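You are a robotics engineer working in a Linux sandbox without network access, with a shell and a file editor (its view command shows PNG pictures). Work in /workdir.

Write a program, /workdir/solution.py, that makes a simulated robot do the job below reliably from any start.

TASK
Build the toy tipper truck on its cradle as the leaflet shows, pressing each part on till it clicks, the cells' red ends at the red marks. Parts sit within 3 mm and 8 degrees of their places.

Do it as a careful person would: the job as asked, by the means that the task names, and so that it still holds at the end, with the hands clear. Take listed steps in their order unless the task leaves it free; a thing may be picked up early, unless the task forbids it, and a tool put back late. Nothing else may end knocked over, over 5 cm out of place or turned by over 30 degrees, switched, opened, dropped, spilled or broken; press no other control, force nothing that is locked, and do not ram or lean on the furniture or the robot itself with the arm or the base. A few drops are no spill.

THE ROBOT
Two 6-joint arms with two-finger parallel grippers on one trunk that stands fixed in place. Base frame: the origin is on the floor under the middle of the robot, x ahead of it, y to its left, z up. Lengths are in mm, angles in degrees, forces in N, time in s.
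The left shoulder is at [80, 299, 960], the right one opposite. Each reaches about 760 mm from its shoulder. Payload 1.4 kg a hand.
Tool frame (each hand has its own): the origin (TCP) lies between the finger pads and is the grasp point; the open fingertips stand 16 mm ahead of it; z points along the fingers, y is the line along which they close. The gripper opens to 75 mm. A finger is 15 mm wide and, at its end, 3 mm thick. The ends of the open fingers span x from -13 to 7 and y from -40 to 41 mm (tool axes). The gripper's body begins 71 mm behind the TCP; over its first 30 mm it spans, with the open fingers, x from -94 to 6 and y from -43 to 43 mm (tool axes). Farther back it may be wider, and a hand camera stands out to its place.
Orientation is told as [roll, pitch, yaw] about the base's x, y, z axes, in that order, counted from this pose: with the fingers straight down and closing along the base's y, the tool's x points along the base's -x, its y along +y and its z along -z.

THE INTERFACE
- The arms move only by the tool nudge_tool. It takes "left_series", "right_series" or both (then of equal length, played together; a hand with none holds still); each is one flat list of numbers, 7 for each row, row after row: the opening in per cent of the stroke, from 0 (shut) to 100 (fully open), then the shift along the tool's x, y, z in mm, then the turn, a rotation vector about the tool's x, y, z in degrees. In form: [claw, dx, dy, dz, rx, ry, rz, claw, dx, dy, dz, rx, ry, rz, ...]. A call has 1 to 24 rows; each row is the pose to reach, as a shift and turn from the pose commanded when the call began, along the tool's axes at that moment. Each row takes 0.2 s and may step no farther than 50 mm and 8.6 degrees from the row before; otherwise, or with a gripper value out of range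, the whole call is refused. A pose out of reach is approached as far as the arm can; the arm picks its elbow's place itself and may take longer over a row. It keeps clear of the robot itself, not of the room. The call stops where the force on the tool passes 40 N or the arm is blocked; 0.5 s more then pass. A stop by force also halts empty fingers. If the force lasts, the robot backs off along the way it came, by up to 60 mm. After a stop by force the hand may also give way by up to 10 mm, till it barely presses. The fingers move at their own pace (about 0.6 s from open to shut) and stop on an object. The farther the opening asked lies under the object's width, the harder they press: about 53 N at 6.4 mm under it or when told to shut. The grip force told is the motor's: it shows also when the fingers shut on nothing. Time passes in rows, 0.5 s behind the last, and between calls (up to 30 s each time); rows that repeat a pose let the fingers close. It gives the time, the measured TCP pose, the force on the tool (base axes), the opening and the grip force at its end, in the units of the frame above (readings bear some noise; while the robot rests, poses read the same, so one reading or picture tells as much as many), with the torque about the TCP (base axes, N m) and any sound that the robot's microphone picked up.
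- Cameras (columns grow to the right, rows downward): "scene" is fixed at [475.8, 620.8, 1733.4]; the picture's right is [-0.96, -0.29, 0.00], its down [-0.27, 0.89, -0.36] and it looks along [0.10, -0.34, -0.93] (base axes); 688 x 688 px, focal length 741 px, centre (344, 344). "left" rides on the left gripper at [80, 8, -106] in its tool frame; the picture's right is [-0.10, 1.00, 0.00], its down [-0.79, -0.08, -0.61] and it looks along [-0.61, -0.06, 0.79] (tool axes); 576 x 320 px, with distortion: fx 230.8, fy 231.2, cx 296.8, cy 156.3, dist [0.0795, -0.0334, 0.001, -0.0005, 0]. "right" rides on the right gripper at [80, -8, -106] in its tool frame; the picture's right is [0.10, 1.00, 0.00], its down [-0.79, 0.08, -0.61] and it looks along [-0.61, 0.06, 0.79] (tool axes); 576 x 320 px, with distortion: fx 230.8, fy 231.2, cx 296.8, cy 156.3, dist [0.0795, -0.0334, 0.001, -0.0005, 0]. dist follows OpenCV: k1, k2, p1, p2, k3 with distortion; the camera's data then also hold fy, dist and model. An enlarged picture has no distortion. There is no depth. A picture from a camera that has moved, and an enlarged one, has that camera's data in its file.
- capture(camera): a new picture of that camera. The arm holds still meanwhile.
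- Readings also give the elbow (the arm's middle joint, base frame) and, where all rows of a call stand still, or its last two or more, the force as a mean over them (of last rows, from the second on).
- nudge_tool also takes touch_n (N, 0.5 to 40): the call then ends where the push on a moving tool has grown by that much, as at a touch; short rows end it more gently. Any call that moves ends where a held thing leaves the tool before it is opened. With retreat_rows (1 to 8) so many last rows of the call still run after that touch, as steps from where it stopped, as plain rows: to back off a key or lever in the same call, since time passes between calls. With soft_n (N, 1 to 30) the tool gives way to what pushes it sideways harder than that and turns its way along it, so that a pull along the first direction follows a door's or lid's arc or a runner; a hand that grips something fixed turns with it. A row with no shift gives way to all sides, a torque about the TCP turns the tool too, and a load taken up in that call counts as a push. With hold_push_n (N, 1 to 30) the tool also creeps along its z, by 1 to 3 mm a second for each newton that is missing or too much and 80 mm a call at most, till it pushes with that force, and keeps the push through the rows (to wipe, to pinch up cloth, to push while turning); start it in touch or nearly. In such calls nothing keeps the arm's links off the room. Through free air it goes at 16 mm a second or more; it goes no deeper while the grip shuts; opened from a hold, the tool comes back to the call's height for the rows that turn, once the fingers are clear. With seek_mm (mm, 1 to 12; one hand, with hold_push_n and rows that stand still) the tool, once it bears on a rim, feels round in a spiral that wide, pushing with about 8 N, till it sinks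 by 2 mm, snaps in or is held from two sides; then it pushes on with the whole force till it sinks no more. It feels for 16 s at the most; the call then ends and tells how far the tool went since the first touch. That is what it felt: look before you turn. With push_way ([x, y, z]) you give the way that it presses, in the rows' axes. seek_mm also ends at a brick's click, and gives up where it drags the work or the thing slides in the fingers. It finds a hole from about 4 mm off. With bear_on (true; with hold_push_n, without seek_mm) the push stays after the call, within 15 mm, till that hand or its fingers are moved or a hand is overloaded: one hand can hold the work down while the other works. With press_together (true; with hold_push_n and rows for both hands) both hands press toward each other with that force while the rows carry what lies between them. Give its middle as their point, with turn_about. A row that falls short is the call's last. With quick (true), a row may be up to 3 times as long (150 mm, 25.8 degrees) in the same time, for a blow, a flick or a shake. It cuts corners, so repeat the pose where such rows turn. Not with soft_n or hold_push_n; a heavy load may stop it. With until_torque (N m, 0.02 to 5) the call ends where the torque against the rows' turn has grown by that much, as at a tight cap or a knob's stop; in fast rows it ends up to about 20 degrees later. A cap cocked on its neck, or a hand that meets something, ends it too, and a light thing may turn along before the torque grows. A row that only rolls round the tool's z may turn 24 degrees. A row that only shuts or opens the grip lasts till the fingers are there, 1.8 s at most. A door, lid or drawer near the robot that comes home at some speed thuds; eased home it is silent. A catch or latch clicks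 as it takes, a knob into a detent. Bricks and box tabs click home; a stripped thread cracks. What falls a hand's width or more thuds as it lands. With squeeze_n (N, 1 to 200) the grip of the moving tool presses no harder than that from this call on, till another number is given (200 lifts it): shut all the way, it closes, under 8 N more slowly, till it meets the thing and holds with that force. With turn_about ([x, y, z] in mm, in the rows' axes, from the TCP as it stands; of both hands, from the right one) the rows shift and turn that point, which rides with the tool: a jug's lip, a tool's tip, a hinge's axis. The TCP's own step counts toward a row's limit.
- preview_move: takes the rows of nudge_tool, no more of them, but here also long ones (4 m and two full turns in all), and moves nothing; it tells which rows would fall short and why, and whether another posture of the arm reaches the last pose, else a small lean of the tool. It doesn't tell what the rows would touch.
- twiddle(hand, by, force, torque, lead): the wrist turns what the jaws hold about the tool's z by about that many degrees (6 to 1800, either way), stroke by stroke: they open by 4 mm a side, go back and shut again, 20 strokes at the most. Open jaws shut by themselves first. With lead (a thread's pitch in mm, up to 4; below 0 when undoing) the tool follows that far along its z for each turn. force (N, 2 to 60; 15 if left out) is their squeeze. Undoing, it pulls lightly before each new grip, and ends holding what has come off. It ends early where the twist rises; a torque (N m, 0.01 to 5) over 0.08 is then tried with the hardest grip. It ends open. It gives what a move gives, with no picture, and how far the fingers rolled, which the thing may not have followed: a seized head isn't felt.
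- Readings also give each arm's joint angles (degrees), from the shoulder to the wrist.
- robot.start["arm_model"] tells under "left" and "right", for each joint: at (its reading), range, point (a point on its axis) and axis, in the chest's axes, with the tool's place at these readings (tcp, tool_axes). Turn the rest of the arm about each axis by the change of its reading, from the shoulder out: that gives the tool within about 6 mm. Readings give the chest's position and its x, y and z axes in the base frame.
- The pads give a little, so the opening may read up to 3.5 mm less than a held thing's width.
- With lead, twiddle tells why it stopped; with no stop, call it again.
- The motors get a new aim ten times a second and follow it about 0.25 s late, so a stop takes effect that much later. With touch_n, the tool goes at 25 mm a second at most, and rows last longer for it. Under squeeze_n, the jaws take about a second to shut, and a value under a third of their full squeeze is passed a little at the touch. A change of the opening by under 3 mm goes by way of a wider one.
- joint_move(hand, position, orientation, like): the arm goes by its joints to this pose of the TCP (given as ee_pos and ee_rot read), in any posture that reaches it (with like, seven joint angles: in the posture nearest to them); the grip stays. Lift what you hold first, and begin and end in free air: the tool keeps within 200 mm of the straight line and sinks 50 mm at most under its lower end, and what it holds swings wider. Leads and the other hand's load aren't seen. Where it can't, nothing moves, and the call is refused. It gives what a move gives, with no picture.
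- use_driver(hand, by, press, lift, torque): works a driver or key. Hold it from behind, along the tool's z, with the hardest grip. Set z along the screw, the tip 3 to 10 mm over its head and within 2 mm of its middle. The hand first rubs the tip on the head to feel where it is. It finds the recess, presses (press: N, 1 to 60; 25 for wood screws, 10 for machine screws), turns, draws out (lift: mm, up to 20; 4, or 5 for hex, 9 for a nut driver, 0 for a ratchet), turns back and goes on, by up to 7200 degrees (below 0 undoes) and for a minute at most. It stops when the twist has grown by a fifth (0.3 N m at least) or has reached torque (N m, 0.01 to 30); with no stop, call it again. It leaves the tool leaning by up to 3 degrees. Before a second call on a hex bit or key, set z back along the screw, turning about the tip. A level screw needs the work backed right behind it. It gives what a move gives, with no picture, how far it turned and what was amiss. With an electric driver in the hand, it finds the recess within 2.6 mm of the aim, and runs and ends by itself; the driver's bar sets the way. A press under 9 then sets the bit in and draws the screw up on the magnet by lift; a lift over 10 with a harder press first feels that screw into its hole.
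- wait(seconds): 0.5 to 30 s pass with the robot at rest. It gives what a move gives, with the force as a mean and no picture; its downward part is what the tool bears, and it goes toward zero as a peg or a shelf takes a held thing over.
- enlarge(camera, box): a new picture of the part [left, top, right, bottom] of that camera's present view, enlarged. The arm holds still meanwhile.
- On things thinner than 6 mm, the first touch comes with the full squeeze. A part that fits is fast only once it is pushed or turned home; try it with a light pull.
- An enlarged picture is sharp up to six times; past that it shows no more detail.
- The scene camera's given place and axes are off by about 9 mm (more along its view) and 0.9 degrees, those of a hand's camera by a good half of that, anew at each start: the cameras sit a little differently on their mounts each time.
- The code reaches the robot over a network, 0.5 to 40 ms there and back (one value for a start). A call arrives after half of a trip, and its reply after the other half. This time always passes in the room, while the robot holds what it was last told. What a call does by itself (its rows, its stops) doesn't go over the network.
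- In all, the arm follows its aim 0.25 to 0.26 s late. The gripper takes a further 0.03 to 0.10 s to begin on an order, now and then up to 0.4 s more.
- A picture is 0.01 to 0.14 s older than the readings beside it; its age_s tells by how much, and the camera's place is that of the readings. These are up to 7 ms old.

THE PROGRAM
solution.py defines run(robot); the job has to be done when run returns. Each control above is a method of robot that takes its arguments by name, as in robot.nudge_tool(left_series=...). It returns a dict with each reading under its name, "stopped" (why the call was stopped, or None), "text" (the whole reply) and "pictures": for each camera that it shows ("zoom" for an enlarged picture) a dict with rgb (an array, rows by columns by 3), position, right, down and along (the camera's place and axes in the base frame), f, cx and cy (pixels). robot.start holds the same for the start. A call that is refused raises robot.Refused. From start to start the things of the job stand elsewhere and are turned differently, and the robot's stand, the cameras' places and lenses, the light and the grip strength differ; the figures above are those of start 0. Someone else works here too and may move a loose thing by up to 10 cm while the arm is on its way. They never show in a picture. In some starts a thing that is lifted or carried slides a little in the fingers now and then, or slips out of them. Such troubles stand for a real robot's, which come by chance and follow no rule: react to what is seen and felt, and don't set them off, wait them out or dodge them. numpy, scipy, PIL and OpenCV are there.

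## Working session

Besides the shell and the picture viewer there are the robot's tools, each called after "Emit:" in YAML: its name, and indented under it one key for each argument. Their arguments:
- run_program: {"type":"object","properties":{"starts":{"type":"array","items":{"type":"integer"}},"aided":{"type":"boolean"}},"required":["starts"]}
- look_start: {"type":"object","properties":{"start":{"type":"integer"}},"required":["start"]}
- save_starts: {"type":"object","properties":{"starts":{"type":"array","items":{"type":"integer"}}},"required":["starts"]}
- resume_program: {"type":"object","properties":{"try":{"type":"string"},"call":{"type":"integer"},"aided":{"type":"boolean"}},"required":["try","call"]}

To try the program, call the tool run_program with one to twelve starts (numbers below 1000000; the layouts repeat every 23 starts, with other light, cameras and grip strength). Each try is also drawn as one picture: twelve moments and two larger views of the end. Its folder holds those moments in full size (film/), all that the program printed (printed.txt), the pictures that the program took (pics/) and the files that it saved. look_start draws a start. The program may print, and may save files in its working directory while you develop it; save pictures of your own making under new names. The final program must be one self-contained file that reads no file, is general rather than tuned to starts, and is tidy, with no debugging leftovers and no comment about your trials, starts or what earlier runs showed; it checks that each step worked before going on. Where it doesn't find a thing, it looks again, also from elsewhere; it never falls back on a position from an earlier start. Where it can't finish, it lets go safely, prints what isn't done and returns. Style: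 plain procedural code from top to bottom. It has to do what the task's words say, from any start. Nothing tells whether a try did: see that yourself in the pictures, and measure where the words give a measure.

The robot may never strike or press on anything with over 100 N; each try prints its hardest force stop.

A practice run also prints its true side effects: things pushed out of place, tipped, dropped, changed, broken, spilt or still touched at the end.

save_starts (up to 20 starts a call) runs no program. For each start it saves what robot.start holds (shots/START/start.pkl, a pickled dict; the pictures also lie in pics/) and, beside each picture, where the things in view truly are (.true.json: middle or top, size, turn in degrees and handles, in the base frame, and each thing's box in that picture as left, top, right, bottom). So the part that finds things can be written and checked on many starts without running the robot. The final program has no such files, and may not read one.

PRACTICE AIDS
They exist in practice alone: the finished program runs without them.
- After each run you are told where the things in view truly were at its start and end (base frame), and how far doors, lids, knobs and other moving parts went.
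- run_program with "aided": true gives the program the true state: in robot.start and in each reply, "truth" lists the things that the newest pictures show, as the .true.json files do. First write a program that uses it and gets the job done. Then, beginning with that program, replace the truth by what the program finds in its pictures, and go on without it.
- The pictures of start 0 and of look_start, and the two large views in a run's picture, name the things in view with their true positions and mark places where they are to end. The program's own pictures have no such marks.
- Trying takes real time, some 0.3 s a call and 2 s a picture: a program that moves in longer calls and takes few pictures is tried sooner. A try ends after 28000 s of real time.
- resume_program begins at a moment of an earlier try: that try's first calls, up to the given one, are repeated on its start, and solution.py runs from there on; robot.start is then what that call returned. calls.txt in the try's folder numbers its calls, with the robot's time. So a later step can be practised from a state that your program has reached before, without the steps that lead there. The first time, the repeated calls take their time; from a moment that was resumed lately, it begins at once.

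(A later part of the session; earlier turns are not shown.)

```bash
cd /workdir; grep -v "^  o[0-9]" runs/049_start326/log.txt | cut -c1-220 | sed -n 1,200p
```

```text
 spot cell 1.82 [ 172.8 -123.3] h 0
 spot cell 1.79 [ 173.1 -161.8] h 0
 spot bed 1.44 [-196.2   16.7] h -10
 spot cab 1.30 [-134.7  -82.7] h 2
 spot cover 1.60 [-170.1 -194.5] h 167
 spot beacon 1.46 [-194.2  -72. ] h 0
 spot axle 1.56 [  80.9 -213.6] h 82
 spot chassis 1.45 [  9.9 -80. ] h -1
 spot wheel 1.21 [268.3  19. ] h 1
 spot wheel 1.23 [188.3  19.1] h 1
 spot wheel 1.28 [268.6 -41.2] h 1
 spot wheel 1.22 [188.6 -41.2] h 0
 spot gearbox 1.51 [ -58.9 -201.1] h 78
== CK ready call 44 clock 51.4 real 160
 choose_grip[48] chassis at [ 12.9 -80.   17. ] h -1 up [0. 0. 1.]: N [50. -0.  8.] az 180 tilt 50 lie None 
 grasp[59] True width 53.0 in hand [-0.   0.  -0.2 -0.  -0.2  0. ] q [ 25.4  46.6  98.1  18.4 135.3  58.1] 43s
 offer[73] 12 calls aside [0. 0. 0.] miss [ 0.5  0.3 -0.5 -0.3  0.2 -0.2] q [ 27.2  57.3  62.9  44.8 135.7  62.1] 67s
 go_in[74] off [ 0.3 -0.1  0.9] 
 press[75] F [ 0.   0.  -3.3] off [ 0.5 -0.6 -0.3 -0.1  0.2  0.1] 
 press[76] F [ 0.   0.  -6.6] off [ 1.  -1.1 -0.5 -0.   0.2  0.1] 
 press_home[76] clicked False 
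 how_far_out[77] 1.5 
 let_go[80] opening 67 9s
 review[83] lost False off [ 1.  -0.5  0.2 -0.6  0.   0. ] 
== CK chassis1 call 83 clock 108.3 real 319
 pose_askew[87] no 
 choose_grip[88] axle at [  80.9 -213.6    7. ] h 82 up [0. 0. 1.]: N [-6.   0.   8.5] az -0 tilt 32 lie None 
 grasp[99] True width 29.0 in hand [-0.5  0.   0.8  0.  -0.   0. ] q [ -3.4  26.3 128.   12.2  63.1 -52.7] 29s
 offer[113] 12 calls aside [0. 0. 0.] miss [-0.   0.4 -2.4 -0.1 -0.2 -0.3] q [ 23.6  64.5  40.4  67.8 119.   63.5] 41s
 go_in[114] off [-1.4  3.5 12.4] 
 press[115] F [ 0.   0.  -3.3] off [ 1.2 -1.5 -4.5 -0.3 -0.3  0.1] 
  [116] heard: snap
 press[116] F [ 0.   0.  -6.6] off [-0.5 -0.8 -5.5 -0.4  0.1  0.4] 
 press_home[116] clicked True 
 let_go[119] opening 35 
== CK axle1 call 119 clock 164.1 real 425
 pose_askew[123] no 
 choose_grip[124] gearbox at [ -56.4 -189.9   11.6] h 78 up [0. 0. 1.]: N [-6.   0.  12.5] az -0 tilt 20 lie (0, 0) 
 grasp[134] True width 25.0 in hand [-1.3  0.  -1.4  0.  -0.   0. ] q [ -9.6  51.2  78.5  48.3  71.3 -66.9] 20s
 go_in[144] off [-0.  -1.  -1.2] 
 press[145] F [ 0.  0. -2.] off [ 0.1 -0.7 -1.3 -0.3  0.1 -0.2] 
 let_go[148] opening 39 
 lower_to[148] [  86.1 -204.3    0.     0.    -0.  -132. ] 25s
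 set_down[148] (0, 0) tool N [  89.6 -199.5   52.5] az -132 tilt 20 52s
 choose_grip[148] gearbox at [  78.5 -212.8   11.6] h -132 up [0. 0. 1.]: N [ 3.  -0.  12.5] az 180 tilt 52 lie None 
 grasp[160] True width 25.4 in hand [-2.6  0.  -1.3 -0.   0.1 -0. ] q [ -11.8   42.1  107.1   49.6   38.3 -105.9] 39s
gearbox: the gearbox lies badly in the fingers
 offer[181] 9 calls aside [0. 0. 0.] miss [ 0.6  0.6 -0.2  0.   0.4  0.1] q [ 15.9  60.3  58.1  31.6 130.3  51. ] 42s
 go_in[182] off [-0.7  0.4  1. ] 
 press[183] F [ 0.   0.  -3.3] off [ 0.1 -0.5 -1.  -0.1 -0.2 -0.2] 
 press_home[183] clicked False 
 how_far_out[184] 1.1 
 let_go[187] opening 31 
 review[190] lost False off [-0.2 -0.3  1.1  0.3  0.   0.1] 
 go_in[195] off [-0.5  0.5  1.3] 
 press[196] F [ 0.  0. -3.] off [-0.3  0.   0.8  0.2  0.1  0.3] 
  [197] heard: snap
 press[197] F [ 0.  0. -6.] off [ 0.3  0.6 -0.7  0.1  0.2  0.3] 
 poke[199] clicked True 23s
== CK gearbox1 call 199 clock 287.1 real 709
 pose_askew[203] no 
 choose_grip[204] cell at [ 173.1 -161.8   12.5] h 0 up [0. 0. 1.]: N [ 5.  -0.  -3.5] az 180 tilt 48 lie None 
 grasp[209] False width 29.9  15s
 choose_grip[209] cell at [ 181.1 -141.2   12.5] h -0 up [0. 0. 1.]: N [ 5.  -0.  -3.5] az 180 tilt 16 lie (0, 0) 
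 grasp[219] True width 12.9 in hand [ 0.5  0.  -0.1 -0.   0.1 -0. ] q [ 22.9  31.6 114.1  34.4 104.7  65.6] 27s
 go_in[228] off [-0.5 -0.4  3.6] 
 press[229] F [ 0.  0. -2.] off [-0.5 -0.5  3.4 -0.3  0.   0. ] 
 let_go[232] opening 27 
 lower_to[232] [ 173.1 -161.8   12.5   -0.     0.     0.1] 31s
 set_down[232] (0, 0) tool N [ 176.5 -161.9   54.5] az -179 tilt 16 41s
 choose_grip[232] cell at [ 173.1 -161.8   12.5] h 0 up [0. 0. 1.]: N [ 5.  -0.  -3.5] az 180 tilt 48 lie None 
  [239] heard: thud
cell: the cell isn't where it was
 changes [963, 497, 238]
 spot_fallen[248] ['0.51 [ 173. -180.   22.] [0.4 0.  0.9]', '0.51 [ 168. -179.   17.] [-0.2 -0.   1. ]']
 spot cell 1.67 [ 179.2 -108.2] h 0
  SEEK[264] cell lost False at [ 179.2 -108.2   12.5] up [0. 0. 1.] h 0 90s TRUE []
== CK seek264 call 264 clock 382.3 real 934
 choose_grip[264] cell at [ 179.2 -108.2   12.5] h 0 up [0. 0. 1.]: N [ 5.  -0.  -3.5] az 180 tilt 44 lie (0, 0) 
 grasp[278] True width 13.0 in hand [-0.4  0.  -1.8  0.   0.1 -0. ] q [ 38.3  36.8 111.8  30.6 133.1  79.3] 43s
 go_in[288] off [-0.3  0.7  4. ] 
 press[289] F [ 0.  0. -2.] off [-0.9  0.1  3.9  0.2  0.2  0.2] 
 let_go[292] opening 19 
 lower_to[292] [ 173.1 -161.8   12.5   -0.    -0.     0.1] 28s
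 set_down[292] (0, 0) tool N [ 175.8 -160.3   53.2] az -180 tilt 44 42s
 choose_grip[292] cell at [ 173.1 -161.8   12.5] h 0 up [0. 0. 1.]: N [ 5.  -0.  -3.5] az 180 tilt 48 lie None 
 grasp[301] True width 13.1 in hand [ 0.8  0.   0.2 -0.  -0.  -0. ] q [ 37.6  29.4 127.3  21.5 137.1  77.9] 21s
 offer[315] 12 calls aside [0. 0. 0.] miss [-0.4  0.3  1.7  0.1  0.3  0.1] q [ 24.6  56.1  67.4  35.2 140.6  55.3] 65s
 go_in[316] off [-1.   1.3  4.6] 
 press[317] F [ 0  0 -1] off [-1.2  1.6  4.   0.4  0.8  0.2] 
 press[318] F [ 2  0 -2] off [ 0.1  3.4  4.5  0.6  0.7 -0.2] 
 press[319] F [ 5  0 -2] off [ 4.3  2.  -0.1 -0.6 -0.1 -0.5] 
 press[320] F [ 4  0 -3] off [ 4.6  0.4 -0.6 -0.9  1.1 -0.3] 
 press[321] F [ 0.   0.  -3.3] off [ 1.  -1.1 -0.  -0.9  1.2  0.1] 
  [322] heard: snap
 press[322] F [ 0.   0.  -6.6] off [ 1.7 -1.2 -1.3 -0.9  1.   0.1] 
 press_home[322] clicked True 
 let_go[325] opening 27 
== CK cell1 call 325 clock 463.2 real 1139
 pose_askew[329] no 
 choose_grip[330] cell at [ 172.8 -123.3   12.5] h 0 up [0. 0. 1.]: N [ 5.  -0.  -3.5] az 180 tilt 16 lie (0, 0) 
cell: the cell isn't where it was
 changes [602, 387]
 spot_fallen[343] ['0.44 [ 172. -126.   13.] [0. 0. 1.]', '0.44 [ 172. -126.   13.] [0. 0. 1.]']
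 spot cell -0.02 [-8. 48.] h 0
 spot cell -0.09 [-24.  52.] h 128
 spot cell -0.16 [12. 44.] h -8
 spot cell 1.06 [-56.7  51.6] h 106
 spot cell 0.00 [-20.  40.] h 53
  SEEK[362] cell lost False at [-56.7  51.6  12.5] up [0. 0. 1.] h 106 70s TRUE []
== CK seek362 call 362 clock 518.8 real 1257
cell: the hand can't get at the cell
 changes [603, 560, 49]
 spot_fallen[370] ['0.42 [ 179. -126.   21.] [-0.3  0.   1. ]', '0.41 [ 183. -126.   13.] [0. 0. 1.]']
 spot cell 0.00 [ 4. 48.] h 60
 spot cell -0.08 [-8. 60.] h 7
 spot cell -0.04 [12. 44.] h -45
 spot cell -0.11 [-24.  52.] h 135
 spot cell 1.03 [-56.8  55.5] h 113
 spot cell 0.00 [-20.  40.] h 53
  SEEK[391] cell lost False at [-56.8  55.5  12.5] up [0. 0. 1.] h 113 53s TRUE []
== CK seek391 call 391 clock 551.2 real 1314
cell: the hand can't get at the cell
 changes [847, 605]
 spot_fallen[400] ['0.40 [ 179. -127.   21.] [-0.3  0.   1. ]', '0.40 [ 177. -127.   17.] [0.2 0.  1. ]']
 spot cell 0.00 [ 4. 60.] h -45
 spot cell -0.04 [ 0. 44.] h -172
 spot cell 0.00 [-28.  52.] h 105
 spot cell -0.07 [16. 40.] h -45
 spot cell 1.06 [-56.4  52. ] h 105
 spot cell 0.00 [-40.  52.] h -150
 spot cell -0.20 [-24.  48.] h 0
  SEEK[420] cell lost False at [-56.4  52.   12.5] up [0. 0. 1.] h 105 49s TRUE []
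== CK seek420 call 420 clock 583.6 real 1367
cell: the hand can't get at the cell
 changes [1249, 603]
 spot_fallen[429] ['0.40 [ 163. -127.   21.] [-0.4 -0.   0.9]', '0.40 [ 179. -128.   21.] [-0.3  0.   1. ]']
 spot cell 0.00 [ 8. 48.] h 45
 spot cell -0.12 [-4. 56.] h 15
 spot cell 0.00 [-32.  52.] h 105
 spot cell -0.04 [ 8. 40.] h -53
 spot cell 1.03 [-56.6  55.6] h 113
 spot cell 0.00 [-16.  40.] h 38
 spot cell -0.15 [-28.  48.] h 7
  SEEK[449] cell lost False at [-56.6  55.6  12.5] up [0. 0. 1.] h 113 55s TRUE []
== CK seek449 call 449 clock 617.5 real 1425
cell: the hand can't get at the cell
 changes [1319, 601]
 spot_fallen[458] ['0.41 [ 179. -127.   21.] [-0.3  0.   1. ]', '0.40 [ 177. -127.   17.] [0.2 0.  1. ]']
 spot cell -0.10 [ 0. 44.] h 0
 spot cell -0.10 [ 4. 60.] h 15
 spot cell -0.07 [16. 40.] h -45
 spot cell -0.15 [-20.  52.] h 142
 spot cell 1.12 [-60.9  55. ] h 106
 spot cell 0.00 [-20.  40.] h 38
 spot cell 0.00 [-44.  52.] h 30
  SEEK[478] cell lost False at [-60.9  55.   12.5] up [0. 0. 1.] h 106 49s TRUE []
== CK seek478 call 478 clock 651.2 real 1477
cell: the hand can't get at the cell
 changes [1461, 604]
 spot_fallen[487] ['0.40 [ 176. -117.   13.] [0. 0. 1.]', '0.40 [ 179. -127.   21.] [-0.3  0.   1. ]']
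 spot cell -0.04 [-8. 56.] h 7
 spot cell -0.10 [ 0. 44.] h 0
 spot cell 0.00 [-32.  48.] h 105
 spot cell -0.07 [16. 40.] h 135
 spot cell 1.06 [-60.3  56.1] h 98
 spot cell 0.00 [-44.  52.] h -158
 spot cell -0.21 [-24.  48.] h 180
  SEEK[507] cell lost False at [-60.3  56.1  12.5] up [0. 0. 1.] h 98 46s TRUE []
== CK seek507 call 507 clock 683.4 real 1527
cell: the hand can't get at the cell
 changes [1294, 601]
 spot_fallen[516] ['0.41 [ 183. -123.   13.] [0. 0. 1.]', '0.40 [ 179. -127.   21.] [-0.3  0.   1. ]']
 spot cell 0.00 [ 4. 48.] h 45
 spot cell -0.10 [-4. 60.] h 7
 spot cell 0.00 [-32.  48.] h 98
 spot cell -0.04 [12. 40.] h 127
 spot cell 1.08 [-59.9  57.5] h 97
 spot cell -0.02 [-44.  52.] h -150
 spot cell 0.00 [-20.  44.] h -68
  SEEK[536] cell lost False at [-59.9  57.5  12.5] up [0. 0. 1.] h 97 55s TRUE []
== CK seek536 call 536 clock 716.9 real 1585
cell: the hand can't get at the cell
 changes [1302, 600]
 spot_fallen[545] ['0.40 [ 176. -127.   17.] [0.2 0.  1. ]', '0.40 [ 179. -127.   21.] [-0.3  0.   1. ]']
 spot cell 0.00 [ 4. 52.] h 60
 spot cell -0.04 [ 8. 40.] h -53
 spot cell -0.09 [-24.  52.] h 128
 spot cell 1.07 [-59.4  57.1] h 97
 spot cell 0.00 [-40.  48.] h -135
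 spot cell 0.03 [-20.3  44.6] h -67
  SEEK[564] cell lost False at [-59.4  57.1  12.5] up [0. 0. 1.] h 97 62s TRUE []
== CK seek564 call 564 clock 749.6 real 1652
cell: the hand can't get at the cell
 changes [1303, 604]
 spot_fallen[573] ['0.41 [ 179. -127.   21.] [-0.3  0.   1. ]', '0.40 [ 163. -127.   21.] [-0.4 -0.   0.9]']
 spot cell 0.00 [ 4. 48.] h 45
 spot cell -0.10 [-4. 60.] h 7
 spot cell 0.00 [-32.  52.] h 105
 spot cell -0.04 [ 8. 40.] h -53
```

```bash
cd /workdir; cat src/8_job.py src/9_run.py
```

```text
# ---------------------------------------------------------------- handling the parts

TRIES = 48
PATIENCE = 1800  # s, after which the job is given up
SEATED = 40  # the height of the chassis in the cradle
BAD_MARK = -2.5
FORCES = (3, 6, 10, 14)
STRAIGHT_IN = [(np.eye(4), (0, 0, 0))]
ASIDE = np.array([(0, 0), (1.3, 0), (-1.3, 0), (2.6, 0), (0, 1.2), (0, -1.2), (-2.6, 0)])


def seat(on, place, depth, angle=0, spin=0, way=DOWN, tight=0, slope=0, most=10, entry=STRAIGHT_IN, demerit=0):
    """depth: how far the part goes in along its way; tight: how much of that it goes only when pressed;
    slope: how steeply the lane falls that leads there; most: the greatest force;
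    entry: the offsets from the seat that the part passes, and the forces there."""
    return SimpleNamespace(on=on, place=place, depth=depth, turned=turn(y=spin, z=angle), way=np.array(way, float),
                           tight=tight, lane=way + slope * DOWN, most=most, entry=entry,
                           demerit=demerit + abs(spin) / 12 * (abs(spin) > 10))


def seats_for(job, thing):
    """The free seats for a part, as the leaflet shows them. A wheel keeps to the side that it stood ready for,
    and the seats of a side are filled in such an order that no wheel hides the hardest one."""
    name, on = thing.name, {part.name: part for part in truck(job)}
    chassis = on.get("chassis")
    low_end_first = [(shift(-3, 0, 4) @ turn(y=8), (0, 0, -1)), (shift(1, 0, 3) @ turn(y=8), (2, 0, -2)),
                     (shift(1, 0, 3) @ turn(y=8), (5, 0, -2)), (np.eye(4), (4, 0, -3))]
    a_little_high = [(shift(z=0.4), (0, 0, 0))]  # the truck gives way upward, but not downward
    a_little_ahead = [(shift(0.7), (0, 0, 0))]
    leaning_in = [(shift(z=3.5) @ turn(x=8), (0, 0, 0))]  # within easier reach; the part drops level once let go
    seats = dict(
        chassis=[seat(on["cradle"], (0, 0, SEATED), 7, most=6)],
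        axle=[seat(chassis, (60, 0, 3), 10, angle, most=6, entry=a_little_ahead) for angle in (0, 180)],
        gearbox=[seat(chassis, (-62, 0, 3), 10), seat(chassis, (-62, 0, 3), 10, most=3, entry=leaning_in, demerit=2.3)],
        cell=[seat(chassis, (10.5, y, 16), 7, angle, most=14, entry=low_end_first)
              for y, angle in ((-10.6, 0), (10.6, 180))],
        cover=[seat(chassis, (10.5, 0, 7), 10, angle, entry=a_little_ahead) for angle in (0, 180)],
        wheel=[seat(chassis, (x, -37, 10), 10, 0, spin, (0, 1, 0), tight=8, most=14, entry=a_little_high)
               for x in (60, -62) for spin in (0, 14, 24)]
        + [seat(chassis, (x, 37, 10), 10, 180, spin, (0, -1, 0), tight=8, slope=slope, entry=a_little_high)
           for x, slope in ((-62, 0.3), (60, 0)) for spin in (0, -2, -4, -14, -24)],
        cab=[seat(chassis, (66, 0, 18), 7)],
        bed=[seat(chassis, (-30, 0, 28), 7)],
        beacon=[seat(on.get("cab"), (-5, 0, 50), 6, bearing(job, np.zeros(3)), most=6)])[name]
    seats = [s for s in seats if all(length((seat_pose(s) - t.pose)[:3, 3]) > 5 for t in truck(job) if t.name == name)]
    if name != "wheel":
        return seats
    seats = [s for s in seats if s.place == next(other.place for other in seats if other.way @ s.way > 0)]
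    ready = thing.home if thing.taken else thing.pose
    return [s for s in seats if ready is not None and s.way @ ready[:3, 1] > 0] or seats


def seat_under(thing, seats):
    """The seat that a part lies in, but for the last push."""
    for seat in seats:
        off = gap(seat_pose(seat), thing.pose)
        if thing.name in AXES:
            axis = AXES[thing.name]
            off[3:] = np.degrees(seat_pose(seat)[:3, axis] - thing.pose[:3, axis])
        along, angle = (2, 2.5) if thing.name == "chassis" else (max(seat.tight, 4.5), 9)
        if length(np.cross(off[:3], seat.way)) < 2.5 and abs(off[:3] @ seat.way) < along and length(off[3:]) < angle:
            return seat
    return None


def find(job, thing):
    """The pose at which the hand's camera sees a loose thing. In the robot's plans the thing keeps its height,
    which is known better than the hand's. For what the truck hides, the scene camera's word is taken."""
    view = look(job, corners([thing], 14))
    lean = min(0.8 + 0.5 * np.degrees(length(turn(*lie_of(thing))[2, :3] - thing.pose[2, :3])), 4)
    yaw = 4 * (not on_end(thing.name, thing.pose))
    doubtful = lie_of(thing) == UPRIGHT and thing.name not in AXES and (thing.sought or not thing.taken)
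    result, *turned = (locate(job, view, thing, (6, 6, 2.5, lean, lean, yaw), shift(*middle_of(thing)), pose)
                       for pose in (ways_round(thing.name, thing.pose) if doubtful else [thing.pose]))
    result = max([result] + [other for other in turned if other.share > result.share + 0.1], key=lambda r: r.share)
    if result.share * min(result.count / 50, 1) < (0.25 if thing.name in ("chassis", "gearbox") else 0.33):
        if (thing.sought or result.count < 15) and locate_hand(job, look(job, corners(truck(job)))):
            return thing.pose
        thing.lost = True
        raise Trouble(f"the {thing.name} isn't where it was")
    seen = right_way_round(view, result.pose) if thing.name == "wheel" else result.pose
    thing.pose = shift(z=middle_of(thing)[2] - apply(seen, KINDS[thing.name].middle)[2]) @ seen
    return seen


def opening_for(job, thing, tool, width, spare, least=6):
    """An opening that is wider than a thing by so much, or by less where the fingers would lose their room."""
    def room(extra):
        return clearance(tool[None], hand_skin(job, width + extra), others(job, thing))[0]

    extra = least
    while extra < spare and room(extra + 2) > np.clip(room(least) - 0.5, 1.5, 0.5 + extra / 4):
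        extra += 2
    return min(width + extra, STROKE)


def grasp(job, thing, grip, width, squeeze):
    """Close the fingers on a thing. Gives False where it lies so far off that the grip has to be chosen anew."""
    planned = thing.pose @ grip
    height = corners([thing])[:, 2].max() - apply(planned, [6.5, 0, 16])[2]
    jaws(job, opening_for(job, thing, planned, width, 24 if width < 6 else 16))
    travel(job, raised(job, joints_for(job, planned), height + 22))
    goal = find(job, thing) @ grip
    if abs(gap(goal, planned)).max() > 12:
        return False
    follow(job, line(job, shift(z=height + 14) @ goal, goal, job.joints, 6)[:1])
    allowed = 1.6 if thing.name == "beacon" else 2.6
    for _ in range(4):
        settle(job, goal, DOWN, 0.6 * allowed, 0.6 * allowed)
        planned, goal = goal, find(job, thing) @ grip
        if abs(gap(goal, planned)).max() > 12:
            raise Trouble(f"the {thing.name} was moved")
        if length(gap(goal, tool_pose(job))[:3]) < allowed:
            break
    jaws(job, 0, squeeze_n=squeeze)
    thing.sought = False
    if thing.name == "cover" and job.width > width + 2:  # it lies crosswise: it is nearly square
        thing.pose = ways_round(thing.name, thing.pose)[1]
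    if not width - 4 < job.width < width + 2 or job.width < 0.6:
        raise Trouble(f"the fingers didn't close on the {thing.name}")
    if not thing.taken and length((thing.pose - thing.home)[:3, 3]) < 12:
        thing.home = thing.pose.copy()
    off = from_six(to_six(inv(tool_pose(job)) @ goal) * [1, 0, 1, 0, 1, 0])
    job.in_hand = off @ inv(grip if thing.name in AXES else squared(grip))
    job.held, job.held_width, thing.taken, thing.guessed = thing, job.width, True, []
    return True


def look_at_held(job):
    job.held.pose = tool_pose(job) @ job.in_hand
    locate_held(job, look(job, corners([job.held], 8)))


def rise(job):
    follow(job, [raised(job, job.joints, height) for height in (10, 20, 30, 40)])


def ease_off(job, share=1):
    send(job, [job.command + share * (job.joints - job.command)])


def let_go(job, way=DOWN):
    """Open the fingers and lift the hand away. On a wheel the hand keeps some of its push till then, lest it
    pull the wheel off. The fingers open wider than the wheel and the truck's end together, and first slide
    outward, since a finger that rubbed on the tyre would lift the truck."""
    thing, width, least = job.held, job.width, 6 if way[2] else 11
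    ease_off(job, 1 if way[2] else 0.75)
    job.held = None
    jaws(job, opening_for(job, thing, thing.pose @ inv(job.in_hand), width, 14, least))
    if way[2] == 0:
        glide(job, shift(*-14 * (way + 0.3 * DOWN)) @ tool_pose(job))
        jaws(job, opening_for(job, thing, tool_pose(job), width, 24, least))
    rise(job)


def press(job, goal, lead, force):
    joints = joints_for(job, goal, job.joints)
    send(job, [joints + lead + push_lead(job, joints, np.array(force, float))], touching=True)


def go_in(job, start, goal, lead):
    send(job, line(job, start, goal, job.joints, 4) + lead, touching=True)


def lower_to(job, place):
    """Set the held thing down at a place that lies under it."""
    goal = place @ inv(job.in_hand)
    lead = settle(job, shift(z=9) @ goal, DOWN, 1.2, 3.5)
    go_in(job, shift(z=9) @ goal, goal, lead)
    press(job, goal, lead, 2 * DOWN)
    job.held.pose = place.copy()
    let_go(job)


def set_down(job, seats, lie):
    """Put the held thing down at a free place from which it can be taken on. Where the hand can't turn it
    fully into that lie, it is let go leaning a little, or else as it hangs."""
    thing = job.held
    for aim, lean in product((lie, lie_of(thing)), (0, -8, 8, -16, 16)):
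        leaning = inv(job.in_hand) @ shift(z=8) @ turn(y=lean) @ shift(z=-8) @ job.in_hand
        grip = leaning @ inv(job.in_hand)
        place = staging(job, thing, seats, aim, grip[None], np.array([job.held_width]))[1][0]
        if reach(job, place @ grip)[1] > -3:
            break
    goal = shift(z=corners([new_thing(thing.name, place)])[:, 2].min()
                 - corners([new_thing(thing.name, place @ leaning)])[:, 2].min()) @ place @ leaning
    approach(job, goal @ inv(job.in_hand), -27 * DOWN)
    with suppress(Trouble):
        look_at_held(job)
    lower_to(job, goal)
    thing.pose = place.copy()


def draw_near(job):
    """Slide the held thing over the table toward the arm."""
    toward = (shoulder(job) - job.held.pose[:3, 3]) * [1, 1, 0]
    step = shift(*50 * toward / length(toward))
    job.held.pose = step @ job.held.pose
    glide(job, shift(z=1.5) @ step @ tool_pose(job))
    let_go(job)


def lift(job):
    """Lift the held thing. One that lies on the table is first drawn out from under what overhangs it."""
    points = np.vstack([hand_skin(job, job.width), apply(job.in_hand, KINDS[job.held.name].skin)])
    way = np.array([shift(z=height) for height in range(1, 48, 3)]) @ tool_pose(job)

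    def room(step):
        return clearance(step @ way, points, others(job, job.held), 3, [LEAFLET]).min() - 0.03 * length(step[:3, 3])

    if corners([job.held])[:, 2].min() < 3 and room(shift()) < 2:
        steps = [shift(*far * turn(z=angle)[:3, 0]) for far in (5, 10, 16, 24) for angle in range(0, 360, 45)]
        glide(job, max([shift()] + steps, key=room) @ way[1])
    follow(job, [raised(job, job.joints, 25)])


def take(job, thing, seats):
    """Pick a loose thing up. Gives the lie to set it down in, where it can't go to a seat in this grip."""
    grip, width, lie = choose_grip(job, thing, seats)
    by_the_tips = lie and out_of_reach(job, thing)
    rods = [seat for seat in seats if seat.tight and length((seat_pose(seat) - thing.pose)[:3, 3]) < 12]
    if grasp(job, thing, grip, width, 6 if by_the_tips else 15 if lie and thing.name == "beacon" else 50):
        if by_the_tips:
            return draw_near(job)
        if rods:
            withdraw(job, rods[0])
        lift(job)
        with suppress(Trouble):
            look_at_held(job)
    return lie


def present_grip(job):
    return inv(job.in_hand)[None], np.array([job.held_width])


def offer(job, seat, aside):
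    """Bring the held part to just before its seat, by eye. Gives that tool pose and the lead that met it."""
    def before(distance):
        back = seat.way * seat.tight + seat.lane * (seat.depth - seat.tight + distance)
        return shift(*aside - back) @ seat_pose(seat, seat.entry[0][0]) @ inv(job.in_hand)

    if length(gap(before(5), tool_pose(job))[:3]) > 16:
        approach(job, before(5), -7 * seat.way - 9 * DOWN)
        locate_truck(job, look(job, corners(truck(job))))
    lead = None
    for allowed in (0, 1.1, 1.4, 1.8, 99):
        near = corners([job.held], 8)
        view = look(job, np.vstack([near, apply(seat_pose(seat) @ inv(job.held.pose), near)]))
        locate_held(job, view)
        locate_truck(job, view)
        if rate_seats(job, job.held, [seat], *present_grip(job))[0, 0] < BAD_MARK:
            raise Trouble(f"the {job.held.name} lies badly in the fingers")
        miss = gap(before(5), tool_pose(job))
        if length(np.cross(miss[:3], seat.lane)) < allowed and length(miss[3:]) < 2 * allowed:
            break
        lead = settle(job, before(5), seat.lane, 0.8, 3.5)
    return before(5), lead


def insert(job, seat, misses):
    """Put the held part in its seat. After misses it aims a little aside, mostly along the line of sight,
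    where the eye judges worst. Gives the tool pose at which the part is home, and the lead of the commands."""
    sight = (seat_pose(seat) @ inv(job.in_hand) @ job.eye - seat_pose(seat))[:3, 3]
    across = np.cross(sight, seat.way) / length(np.cross(sight, seat.way))
    aside = ASIDE[misses] @ np.array([np.cross(seat.way, across), across])
    start, lead = offer(job, seat, aside)
    goals = [shift(*aside) @ seat_pose(seat, offset) @ inv(job.in_hand) for offset, _ in seat.entry]
    if seat.tight:
        lead = settle(job, shift(*-seat.tight * seat.way) @ goals[0], seat.lane, 0.9, 3, lead)
    else:
        go_in(job, start, goals[0], lead)
    for goal, (_, force) in zip(goals, seat.entry):
        if any(force):
            press(job, goal, lead, force)
    return goals[-1], lead


def press_home(job, seat, goal, lead):
    """Press the held part on, harder and harder, till it clicks or proves to bear on something else.
    A wheel is pressed only as long as the hand keeps in line with the rod, lest it lift or drag the truck."""
    lower = 0
    for force in FORCES:
        miss = gap(goal, tool_pose(job))[:3]
        left, astray = miss @ seat.way, length(np.cross(miss, seat.way))
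        amiss = left > 2.5 or astray > 3.5 if seat.tight else left > seat.depth + 1
        if job.clicked or job.reply["stopped"] or force > seat.most or (force > 6 and amiss):
            break
        lower += 0.7 * min(miss[2], 0) * bool(seat.tight)
        press(job, shift(*[0, 0, lower] - seat.way * max(left - 1.5, 0)) @ goal, lead, force * (seat.way + 0.1 * DOWN))


def how_far_out(job, seat):
    """How far the held part, as the picture shows it, stands off its seat."""
    view, hand = look(job, corners([job.held], 25)), shift(*tool_pose(job)[:3, 3])
    locate_held(job, view)
    seen = fit([(joined(truck(job)), block(job, view, truck(job)))], np.eye(4), (4, 4, 4, 1.2, 1.2, 1.2), hand)
    return length((job.held.pose - seen.pose @ release_pose(seat))[:3, 3])


def withdraw(job, seat):
    """Draw the held part straight back till it is clear of a seat."""
    out = (seat_pose(seat) - tool_pose(job) @ job.in_hand)[:3, 3] @ seat.way
    glide(job, shift(*-seat.way * (seat.depth + 8 - out)) @ tool_pose(job))
    jump(job, job.joints)


def put_in(job, seat, misses):
    """Try once to seat the held part. It stays in the hand if it has missed, unless it clicks after all."""
    thing = job.held
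    press_home(job, seat, *insert(job, seat, misses))
    if not job.clicked and how_far_out(job, seat) > (6 if seat.tight else 3):
        pressed = tool_pose(job)
        ease_off(job)
        if not job.clicked:
            withdraw(job, seat)
        if not job.clicked:
            return
        glide(job, pressed)
    thing.pose = release_pose(seat)
    let_go(job, seat.way)
    if not job.clicked:
        review(job, thing)


def poke(job, thing):
    """Press on the top of a part that lies in its seat, with the shut fingertips."""
    top = dict(cab=(-15, 0, 50), bed=(0, 0, 9.4)).get(thing.name, (0, 0, KINDS[thing.name].high[2]))
    place = apply(thing.pose, top)
    tools = np.array([hand_pose(place, azimuth, tilt) for azimuth in range(90, 181, 30) for tilt in range(20, 60, 10)])
    marks = rate(job, None, shift(z=4) @ tools, np.zeros(len(tools)), 0, DOWN, max(FORCES))
    if marks.max() < BAD_MARK:
        raise Trouble(f"the fingers can't get at the {thing.name}")
    goal = tools[(marks - 3 * length(tools[:, :2, 2])).argmax()]
    jaws(job, 0)
    approach(job, goal, -24 * DOWN)
    lead = settle(job, shift(z=7) @ goal, DOWN, 1.5, 3.5)
    go_in(job, shift(z=7) @ goal, goal, lead)
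    for force in FORCES:
        if not (job.clicked or job.reply["stopped"]):
            press(job, goal, lead, force * DOWN)
    ease_off(job)
    rise(job)


def straddle(job, goal, opening):
    """Bring the open fingers down to a pose at the truck, by eye."""
    jaws(job, opening)
    approach(job, goal, -40 * DOWN)
    for height in (22, 0):
        locate_truck(job, look(job, corners(truck(job))))
        settle(job, shift(z=height) @ goal, DOWN, 1.2, 2)


def pull_on(job, wheel, seat):
    """Take a wheel that sits on its rod by its tyre again, and press it home."""
    poses, widths, _ = grips(wheel.name)
    homes = release_pose(seat) @ poses
    out = shift(*-seat.way * max((seat_pose(seat) - wheel.pose)[:3, 3] @ seat.way, 1))
    marks = np.minimum(rate(job, wheel, homes, widths, 0), rate(job, wheel, out @ homes, widths, 8))
    if marks.max() < BAD_MARK:
        raise Trouble("the fingers can't get at the wheel")
    home = homes[marks.argmax()]
    straddle(job, out @ home, widths[0] + 8)
    jaws(job, 0, squeeze_n=50)
    lead = SLIDING * np.sign(joints_for(job, home, job.joints) - joints_for(job, out @ home, job.joints))
    press_home(job, seat, home, lead)
    job.held, job.held_width, job.in_hand = wheel, job.width, inv(home) @ wheel.pose
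    let_go(job, seat.way)


def squeeze_on(job, wheel, seat):
    """Press a wheel that sits on its rod home between the fingers, against the block that carries the rod.
    One finger goes down outside the wheel, the other between that block and the wall on the other side."""
    carrier = min((part for part in truck(job) if part.name in ("axle", "gearbox")),
                  key=lambda part: length((part.pose - wheel.pose)[:3, 3]))
    inner, outer = 17.3, (carrier.pose - wheel.pose)[:3, 3] @ seat.way + 13
    opening = min(inner + outer, STROKE)
    poses, _, demerits = grips(carrier.name)
    tools = shift(*seat.way * (inner - opening / 2)) @ carrier.pose @ poses
    marks = rate(job, None, tools, np.full(len(tools), opening), 0)
    if marks.max() < BAD_MARK:
        return pull_on(job, wheel, seat)
    straddle(job, tools[(merit(marks) - demerits).argmax()], opening)
    jaws(job, 0, squeeze_n=25)
    jaws(job, opening)
    rise(job)


def press_on(job, thing, seat):
    """Press home a part that lies in its seat."""
    return squeeze_on(job, thing, seat) if thing.name == "wheel" else poke(job, thing)


def review(job, thing):
    """See how a part lies that was let go on the truck."""
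    jaws(job, STROKE)
    locate_truck(job, look(job, corners(truck(job) + [thing])))
    result = locate(job, look(job, corners([thing], 15)), thing, freedom(thing.name, 3, 3))
    thing.pose, thing.lost = result.pose, result.share < 0.25


def recover(job, seats):
    """After trouble: free the hand and lift it, and trust less in what is known of it."""
    job.doubt[:6, :6] += 0.2 ** 2 * np.eye(6)
    if job.clicked or not job.held:
        job.held, job.opening = None, min(job.width + 10, STROKE)
        send(job, [job.joints])
    for seat in seats:
        if job.held and length((seat_pose(seat) - tool_pose(job) @ job.in_hand)[:3, 3]) < seat.depth + 2:
            with suppress(Trouble):
                withdraw(job, seat)
    rise(job)
    jump(job, job.joints)


def persist(job, step, *arguments):
    """Do a step that needs only a free hand, anew after trouble."""
    for _ in range(3):
        try:
            return step(job, *arguments)
        except (Trouble, job.robot.Refused) as trouble:
            print(trouble)
            with suppress(Trouble):
                recover(job, [])
    return step(job, *arguments)


def mount(job, thing):
    """Fit one part to the truck: step by step as it lies, with as many tries as it takes, within reason.
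    It leaves off, with the hand free, where something seems amiss with the truck itself."""
    lie, misses, troubles, troubled, pokes = None, 0, 0, False, 0
    for _ in range(TRIES):
        seats, amiss = seats_for(job, thing), job.popped or troubles > 2
        try:
            if troubled or (job.clicked and job.held):
                troubled = False
                recover(job, seats)
            elif job.clicked:
                thing.seat = min(seats, key=lambda seat: length((seat_pose(seat) - thing.pose)[:3, 3]))
                thing.pose, thing.lost, thing.fitted, job.clicked = seat_pose(thing.seat), False, True, False
            elif job.reply["clock"] > PATIENCE:
                break
            elif job.held:
                marks = rate_seats(job, thing, seats, *present_grip(job))[:, 0]
                if lie or amiss or marks.max() < BAD_MARK or misses >= len(ASIDE):
                    set_down(job, seats, lie or UPRIGHT)
                else:
                    put_in(job, seats[marks.argmax()], misses)
                    misses += 1
            elif amiss:
                return
            elif thing.lost:
                seek(job, thing, seats)
                if thing.lost:
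                    break
            elif seat_under(thing, seats) and thing.name == "chassis":
                thing.fitted = True
            elif seat_under(thing, seats) and pokes < 2:
                pokes += 1
                press_on(job, thing, seat_under(thing, seats))
                if not job.clicked:
                    review(job, thing)
            else:
                if seat_under(thing, seats) and thing.name == "axle":  # on its side it looks alike, but won't click
                    thing.pose = thing.pose @ shift(z=7) @ turn(y=90) @ shift(z=-7)
                misses, troubles, pokes = 0, 0, 0
                lie = take(job, thing, seats)
        except (Trouble, job.robot.Refused) as trouble:
            print(f"{thing.name}: {trouble}")
            troubles, troubled = troubles + 1, True
        if thing.fitted:
            return
    raise Trouble(f"the {thing.name} can't be {'found' if thing.lost else 'fitted'}")


# ---------------------------------------------------------------- checking the truck


def pose_askew(job):
    """The pose of the chassis, where the scene camera shows that the truck has come out of its cradle.
    That camera can't tell how far off the truck is, so shifts along its line of sight don't count."""
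    def within(spread, guess=np.eye(4)):
        axes = np.c_[np.diag(spread), np.r_[8 * sight, 0, 0, 0]]
        return fit(sights, seated @ guess @ inv(seated), axes, seated @ guess)

    parts, sight = truck(job)[1:], job.scene[:3, 3] / length(job.scene[:3, 3])
    seated, sights = parts[0].pose, [(joined(parts), block(job, look(job, corners(truck(job), 15), "scene"), parts))]
    kept, moved = within((0.5, 1, 0.3, 0.3, 0.2, 0.5)), within((4, 4, 3, 5, 1.5, 3))
    for yaw, y in product((0, -10, 10, -22, 22), (0, -14, 14)):
        if max(kept.share, moved.share) < 0.35:
            other = within((14, 7, 3, 6, 2, 4), shift(0, y, 4) @ turn(z=yaw))
            moved = max(moved, other, key=lambda result: result.share)
    if max(kept.share, moved.share) < 0.21:
        raise Trouble("the truck doesn't show on its cradle")
    far = length(np.cross(apply(moved.pose - np.eye(4), corners(parts[:1])), sight)).max() > 3.2
    if not far or moved.share < max(kept.share + 0.05, 0.3):
        return None
    pose = moved.pose @ seated
    return shift(*sight * (SEATED + 3 - pose[2, 3]) / sight[2]) @ pose


def set_back(job):
    """Lift the truck, which the hand holds by one of its parts, and lower it into its cradle by eye.
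    Where it stays up on the cradle's lips, the hand feels for the way in, and failing that begins again."""
    place_truck(job, shift(z=SEATED))
    goal, lead = job.held.pose @ inv(job.in_hand), None
    for _ in range(3):
        rise(job)
        jump(job, job.joints)
        lead = settle(job, shift(z=20) @ goal, DOWN, 1.5, 2, lead)
        place_truck(job, tool_pose(job) @ inv(goal) @ shift(z=SEATED))
        locate_hand(job, look(job, corners(truck(job))), truck(job)[:1])
        lead = settle(job, shift(z=11) @ goal, DOWN, 1, 3, lead)
        go_in(job, shift(z=11) @ goal, goal, lead)
        press(job, goal, lead, 3 * DOWN)
        if gap(tool_pose(job), goal)[2] > 2.5:
            send(job, [job.command], touching=True, hold_push_n=6, seek_mm=4, push_way=(DOWN @ goal[:3, :3]).tolist())
            job.command = job.joints
        if gap(tool_pose(job), goal)[2] < 2.5:
            break
    place_truck(job, shift(z=SEATED))
    let_go(job)


def set_right(job):
    """See that the truck sits in its cradle. If it doesn't, take it by its topmost part and set it back."""
    for _ in range(4):
        if job.held:
            set_back(job)
        place_truck(job, shift(z=SEATED))
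        step_aside(job)
        pose = pose_askew(job)
        if pose is None:
            return
        top = [part for part in truck(job) if part.name in ("chassis", "cover", "cab", "bed")][-1]
        poses, widths, demerits = grips(top.name)
        seated = rate(job, top, top.pose @ poses, widths, 8)
        try:
            place_truck(job, pose)
            best = (merit(rate(job, top, top.pose @ poses, widths, 8), seated) - demerits).argmax()
            grasp(job, top, poses[best], widths[best], 50)
        finally:
            place_truck(job, shift(z=SEATED))
    raise Trouble("the truck doesn't sit in its cradle")


def find_loose(job):
    """An earlier part was heard to come off. One that is gone counts as lost; if none is,
    they are pressed in turn till one clicks."""
    view, parts = look(job, corners(truck(job), 15), "scene"), truck(job)[:1:-1]
    results = [locate(job, view, part, freedom(part.name, 1, 1)) for part in parts]
    shares = [result.share if result.count > 60 else 1 for result in results]
    if min(shares, default=1) < 0.2:
        gone, parts = parts[np.argmin(shares)], []
        gone.fitted, gone.lost = False, True
    for part in parts:
        with suppress(Trouble):
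            if not job.clicked:
                press_on(job, part, part.seat)
    job.popped = job.clicked = False
    step_aside(job)


# ---------------------------------------------------------------- the job


def make_job(robot):
    """All that is known of the arm, the cameras and the things, as it stands at the start."""
    job = SimpleNamespace(robot=robot, base=np.eye(4), errors=np.zeros(18), doubt=np.zeros((18, 18)), opening=STROKE,
                          held=None, clicked=False, popped=False, before=None, balance=dict(scene=1, left=1, right=1),
                          things=[new_thing(name) for name in ["cradle"] + PARTS])
    use_arm(job, "left")
    return job


def draw_back(job):
    """Take both hands back, and fold the arm outward that is on the side where the scene camera looks."""
    start = job.robot.start
    use_arm(job, "left" if apply(make_view(start["pictures"]["scene"]).pose, [0, 0, 1000])[1] > 0 else "right")
    for side, y in (("right", -250), ("left", 250)):
        take_readings(job, job.robot.joint_move(hand=side, position=[260, y, 1020], orientation=[0, 0, 0],
                                                like=start[side + "_joint angles"]))
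    job.command = job.joints
    jump(job, FOLDED_OUTWARD)


def find_eye(job):
    for tilt in (40, 30, 50):
        hover(job, (20, -10, 150), 90, tilt)
        if calibrate_eye(job):
            return


def get_ready(job):
    """Take the hands out of the scene camera's way, find the things, and learn the hand's errors."""
    for step in (draw_back, find_cradle, step_aside, spot_lost, find_eye, find_hand):
        persist(job, step)
    if any(thing.lost for thing in job.things):
        persist(job, survey)
    job.things += [new_thing("holder", shift(*thing.pose[:2, 3])) for thing in others(job) if KINDS[thing.name].rest]


def build_truck(job):
    """Fit the parts in the leaflet's order, and check the truck after each."""
    def rank(thing):
        return PARTS.index(thing.name), not thing.taken, np.inf if thing.lost else thing.pose[:2, 3] @ [1, 0.7]

    for _ in range(len(PARTS) + 6):
        persist(job, set_right if truck(job)[1:] else step_aside)
        if job.popped:
            persist(job, find_loose)
        loose = [thing for thing in job.things if thing.name in PARTS and not thing.fitted]
        if not loose:
            return
        note_table(job, min(loose, key=rank))
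        mount(job, min(loose, key=rank))


def leave(job):
    """Put down what the hand still holds, and take the hand away."""
    if job.held and job.held.fitted:
        set_back(job)
    if job.held:
        seats = seats_for(job, job.held)
        recover(job, seats)
        if job.held:
            set_down(job, seats, lie_of(job.held))
    if truck(job):
        persist(job, step_aside)


def run(robot):
    job = make_job(robot)
    for steps in ((get_ready, build_truck), (leave,)):
        try:
            for step in steps:
                step(job)
        except (Trouble, robot.Refused) as trouble:
            print(trouble)
    left = [thing.name for thing in job.things if thing.name in PARTS and not thing.fitted]
    print("Not fitted: " + ", ".join(left) if left else "The truck is built.")
```

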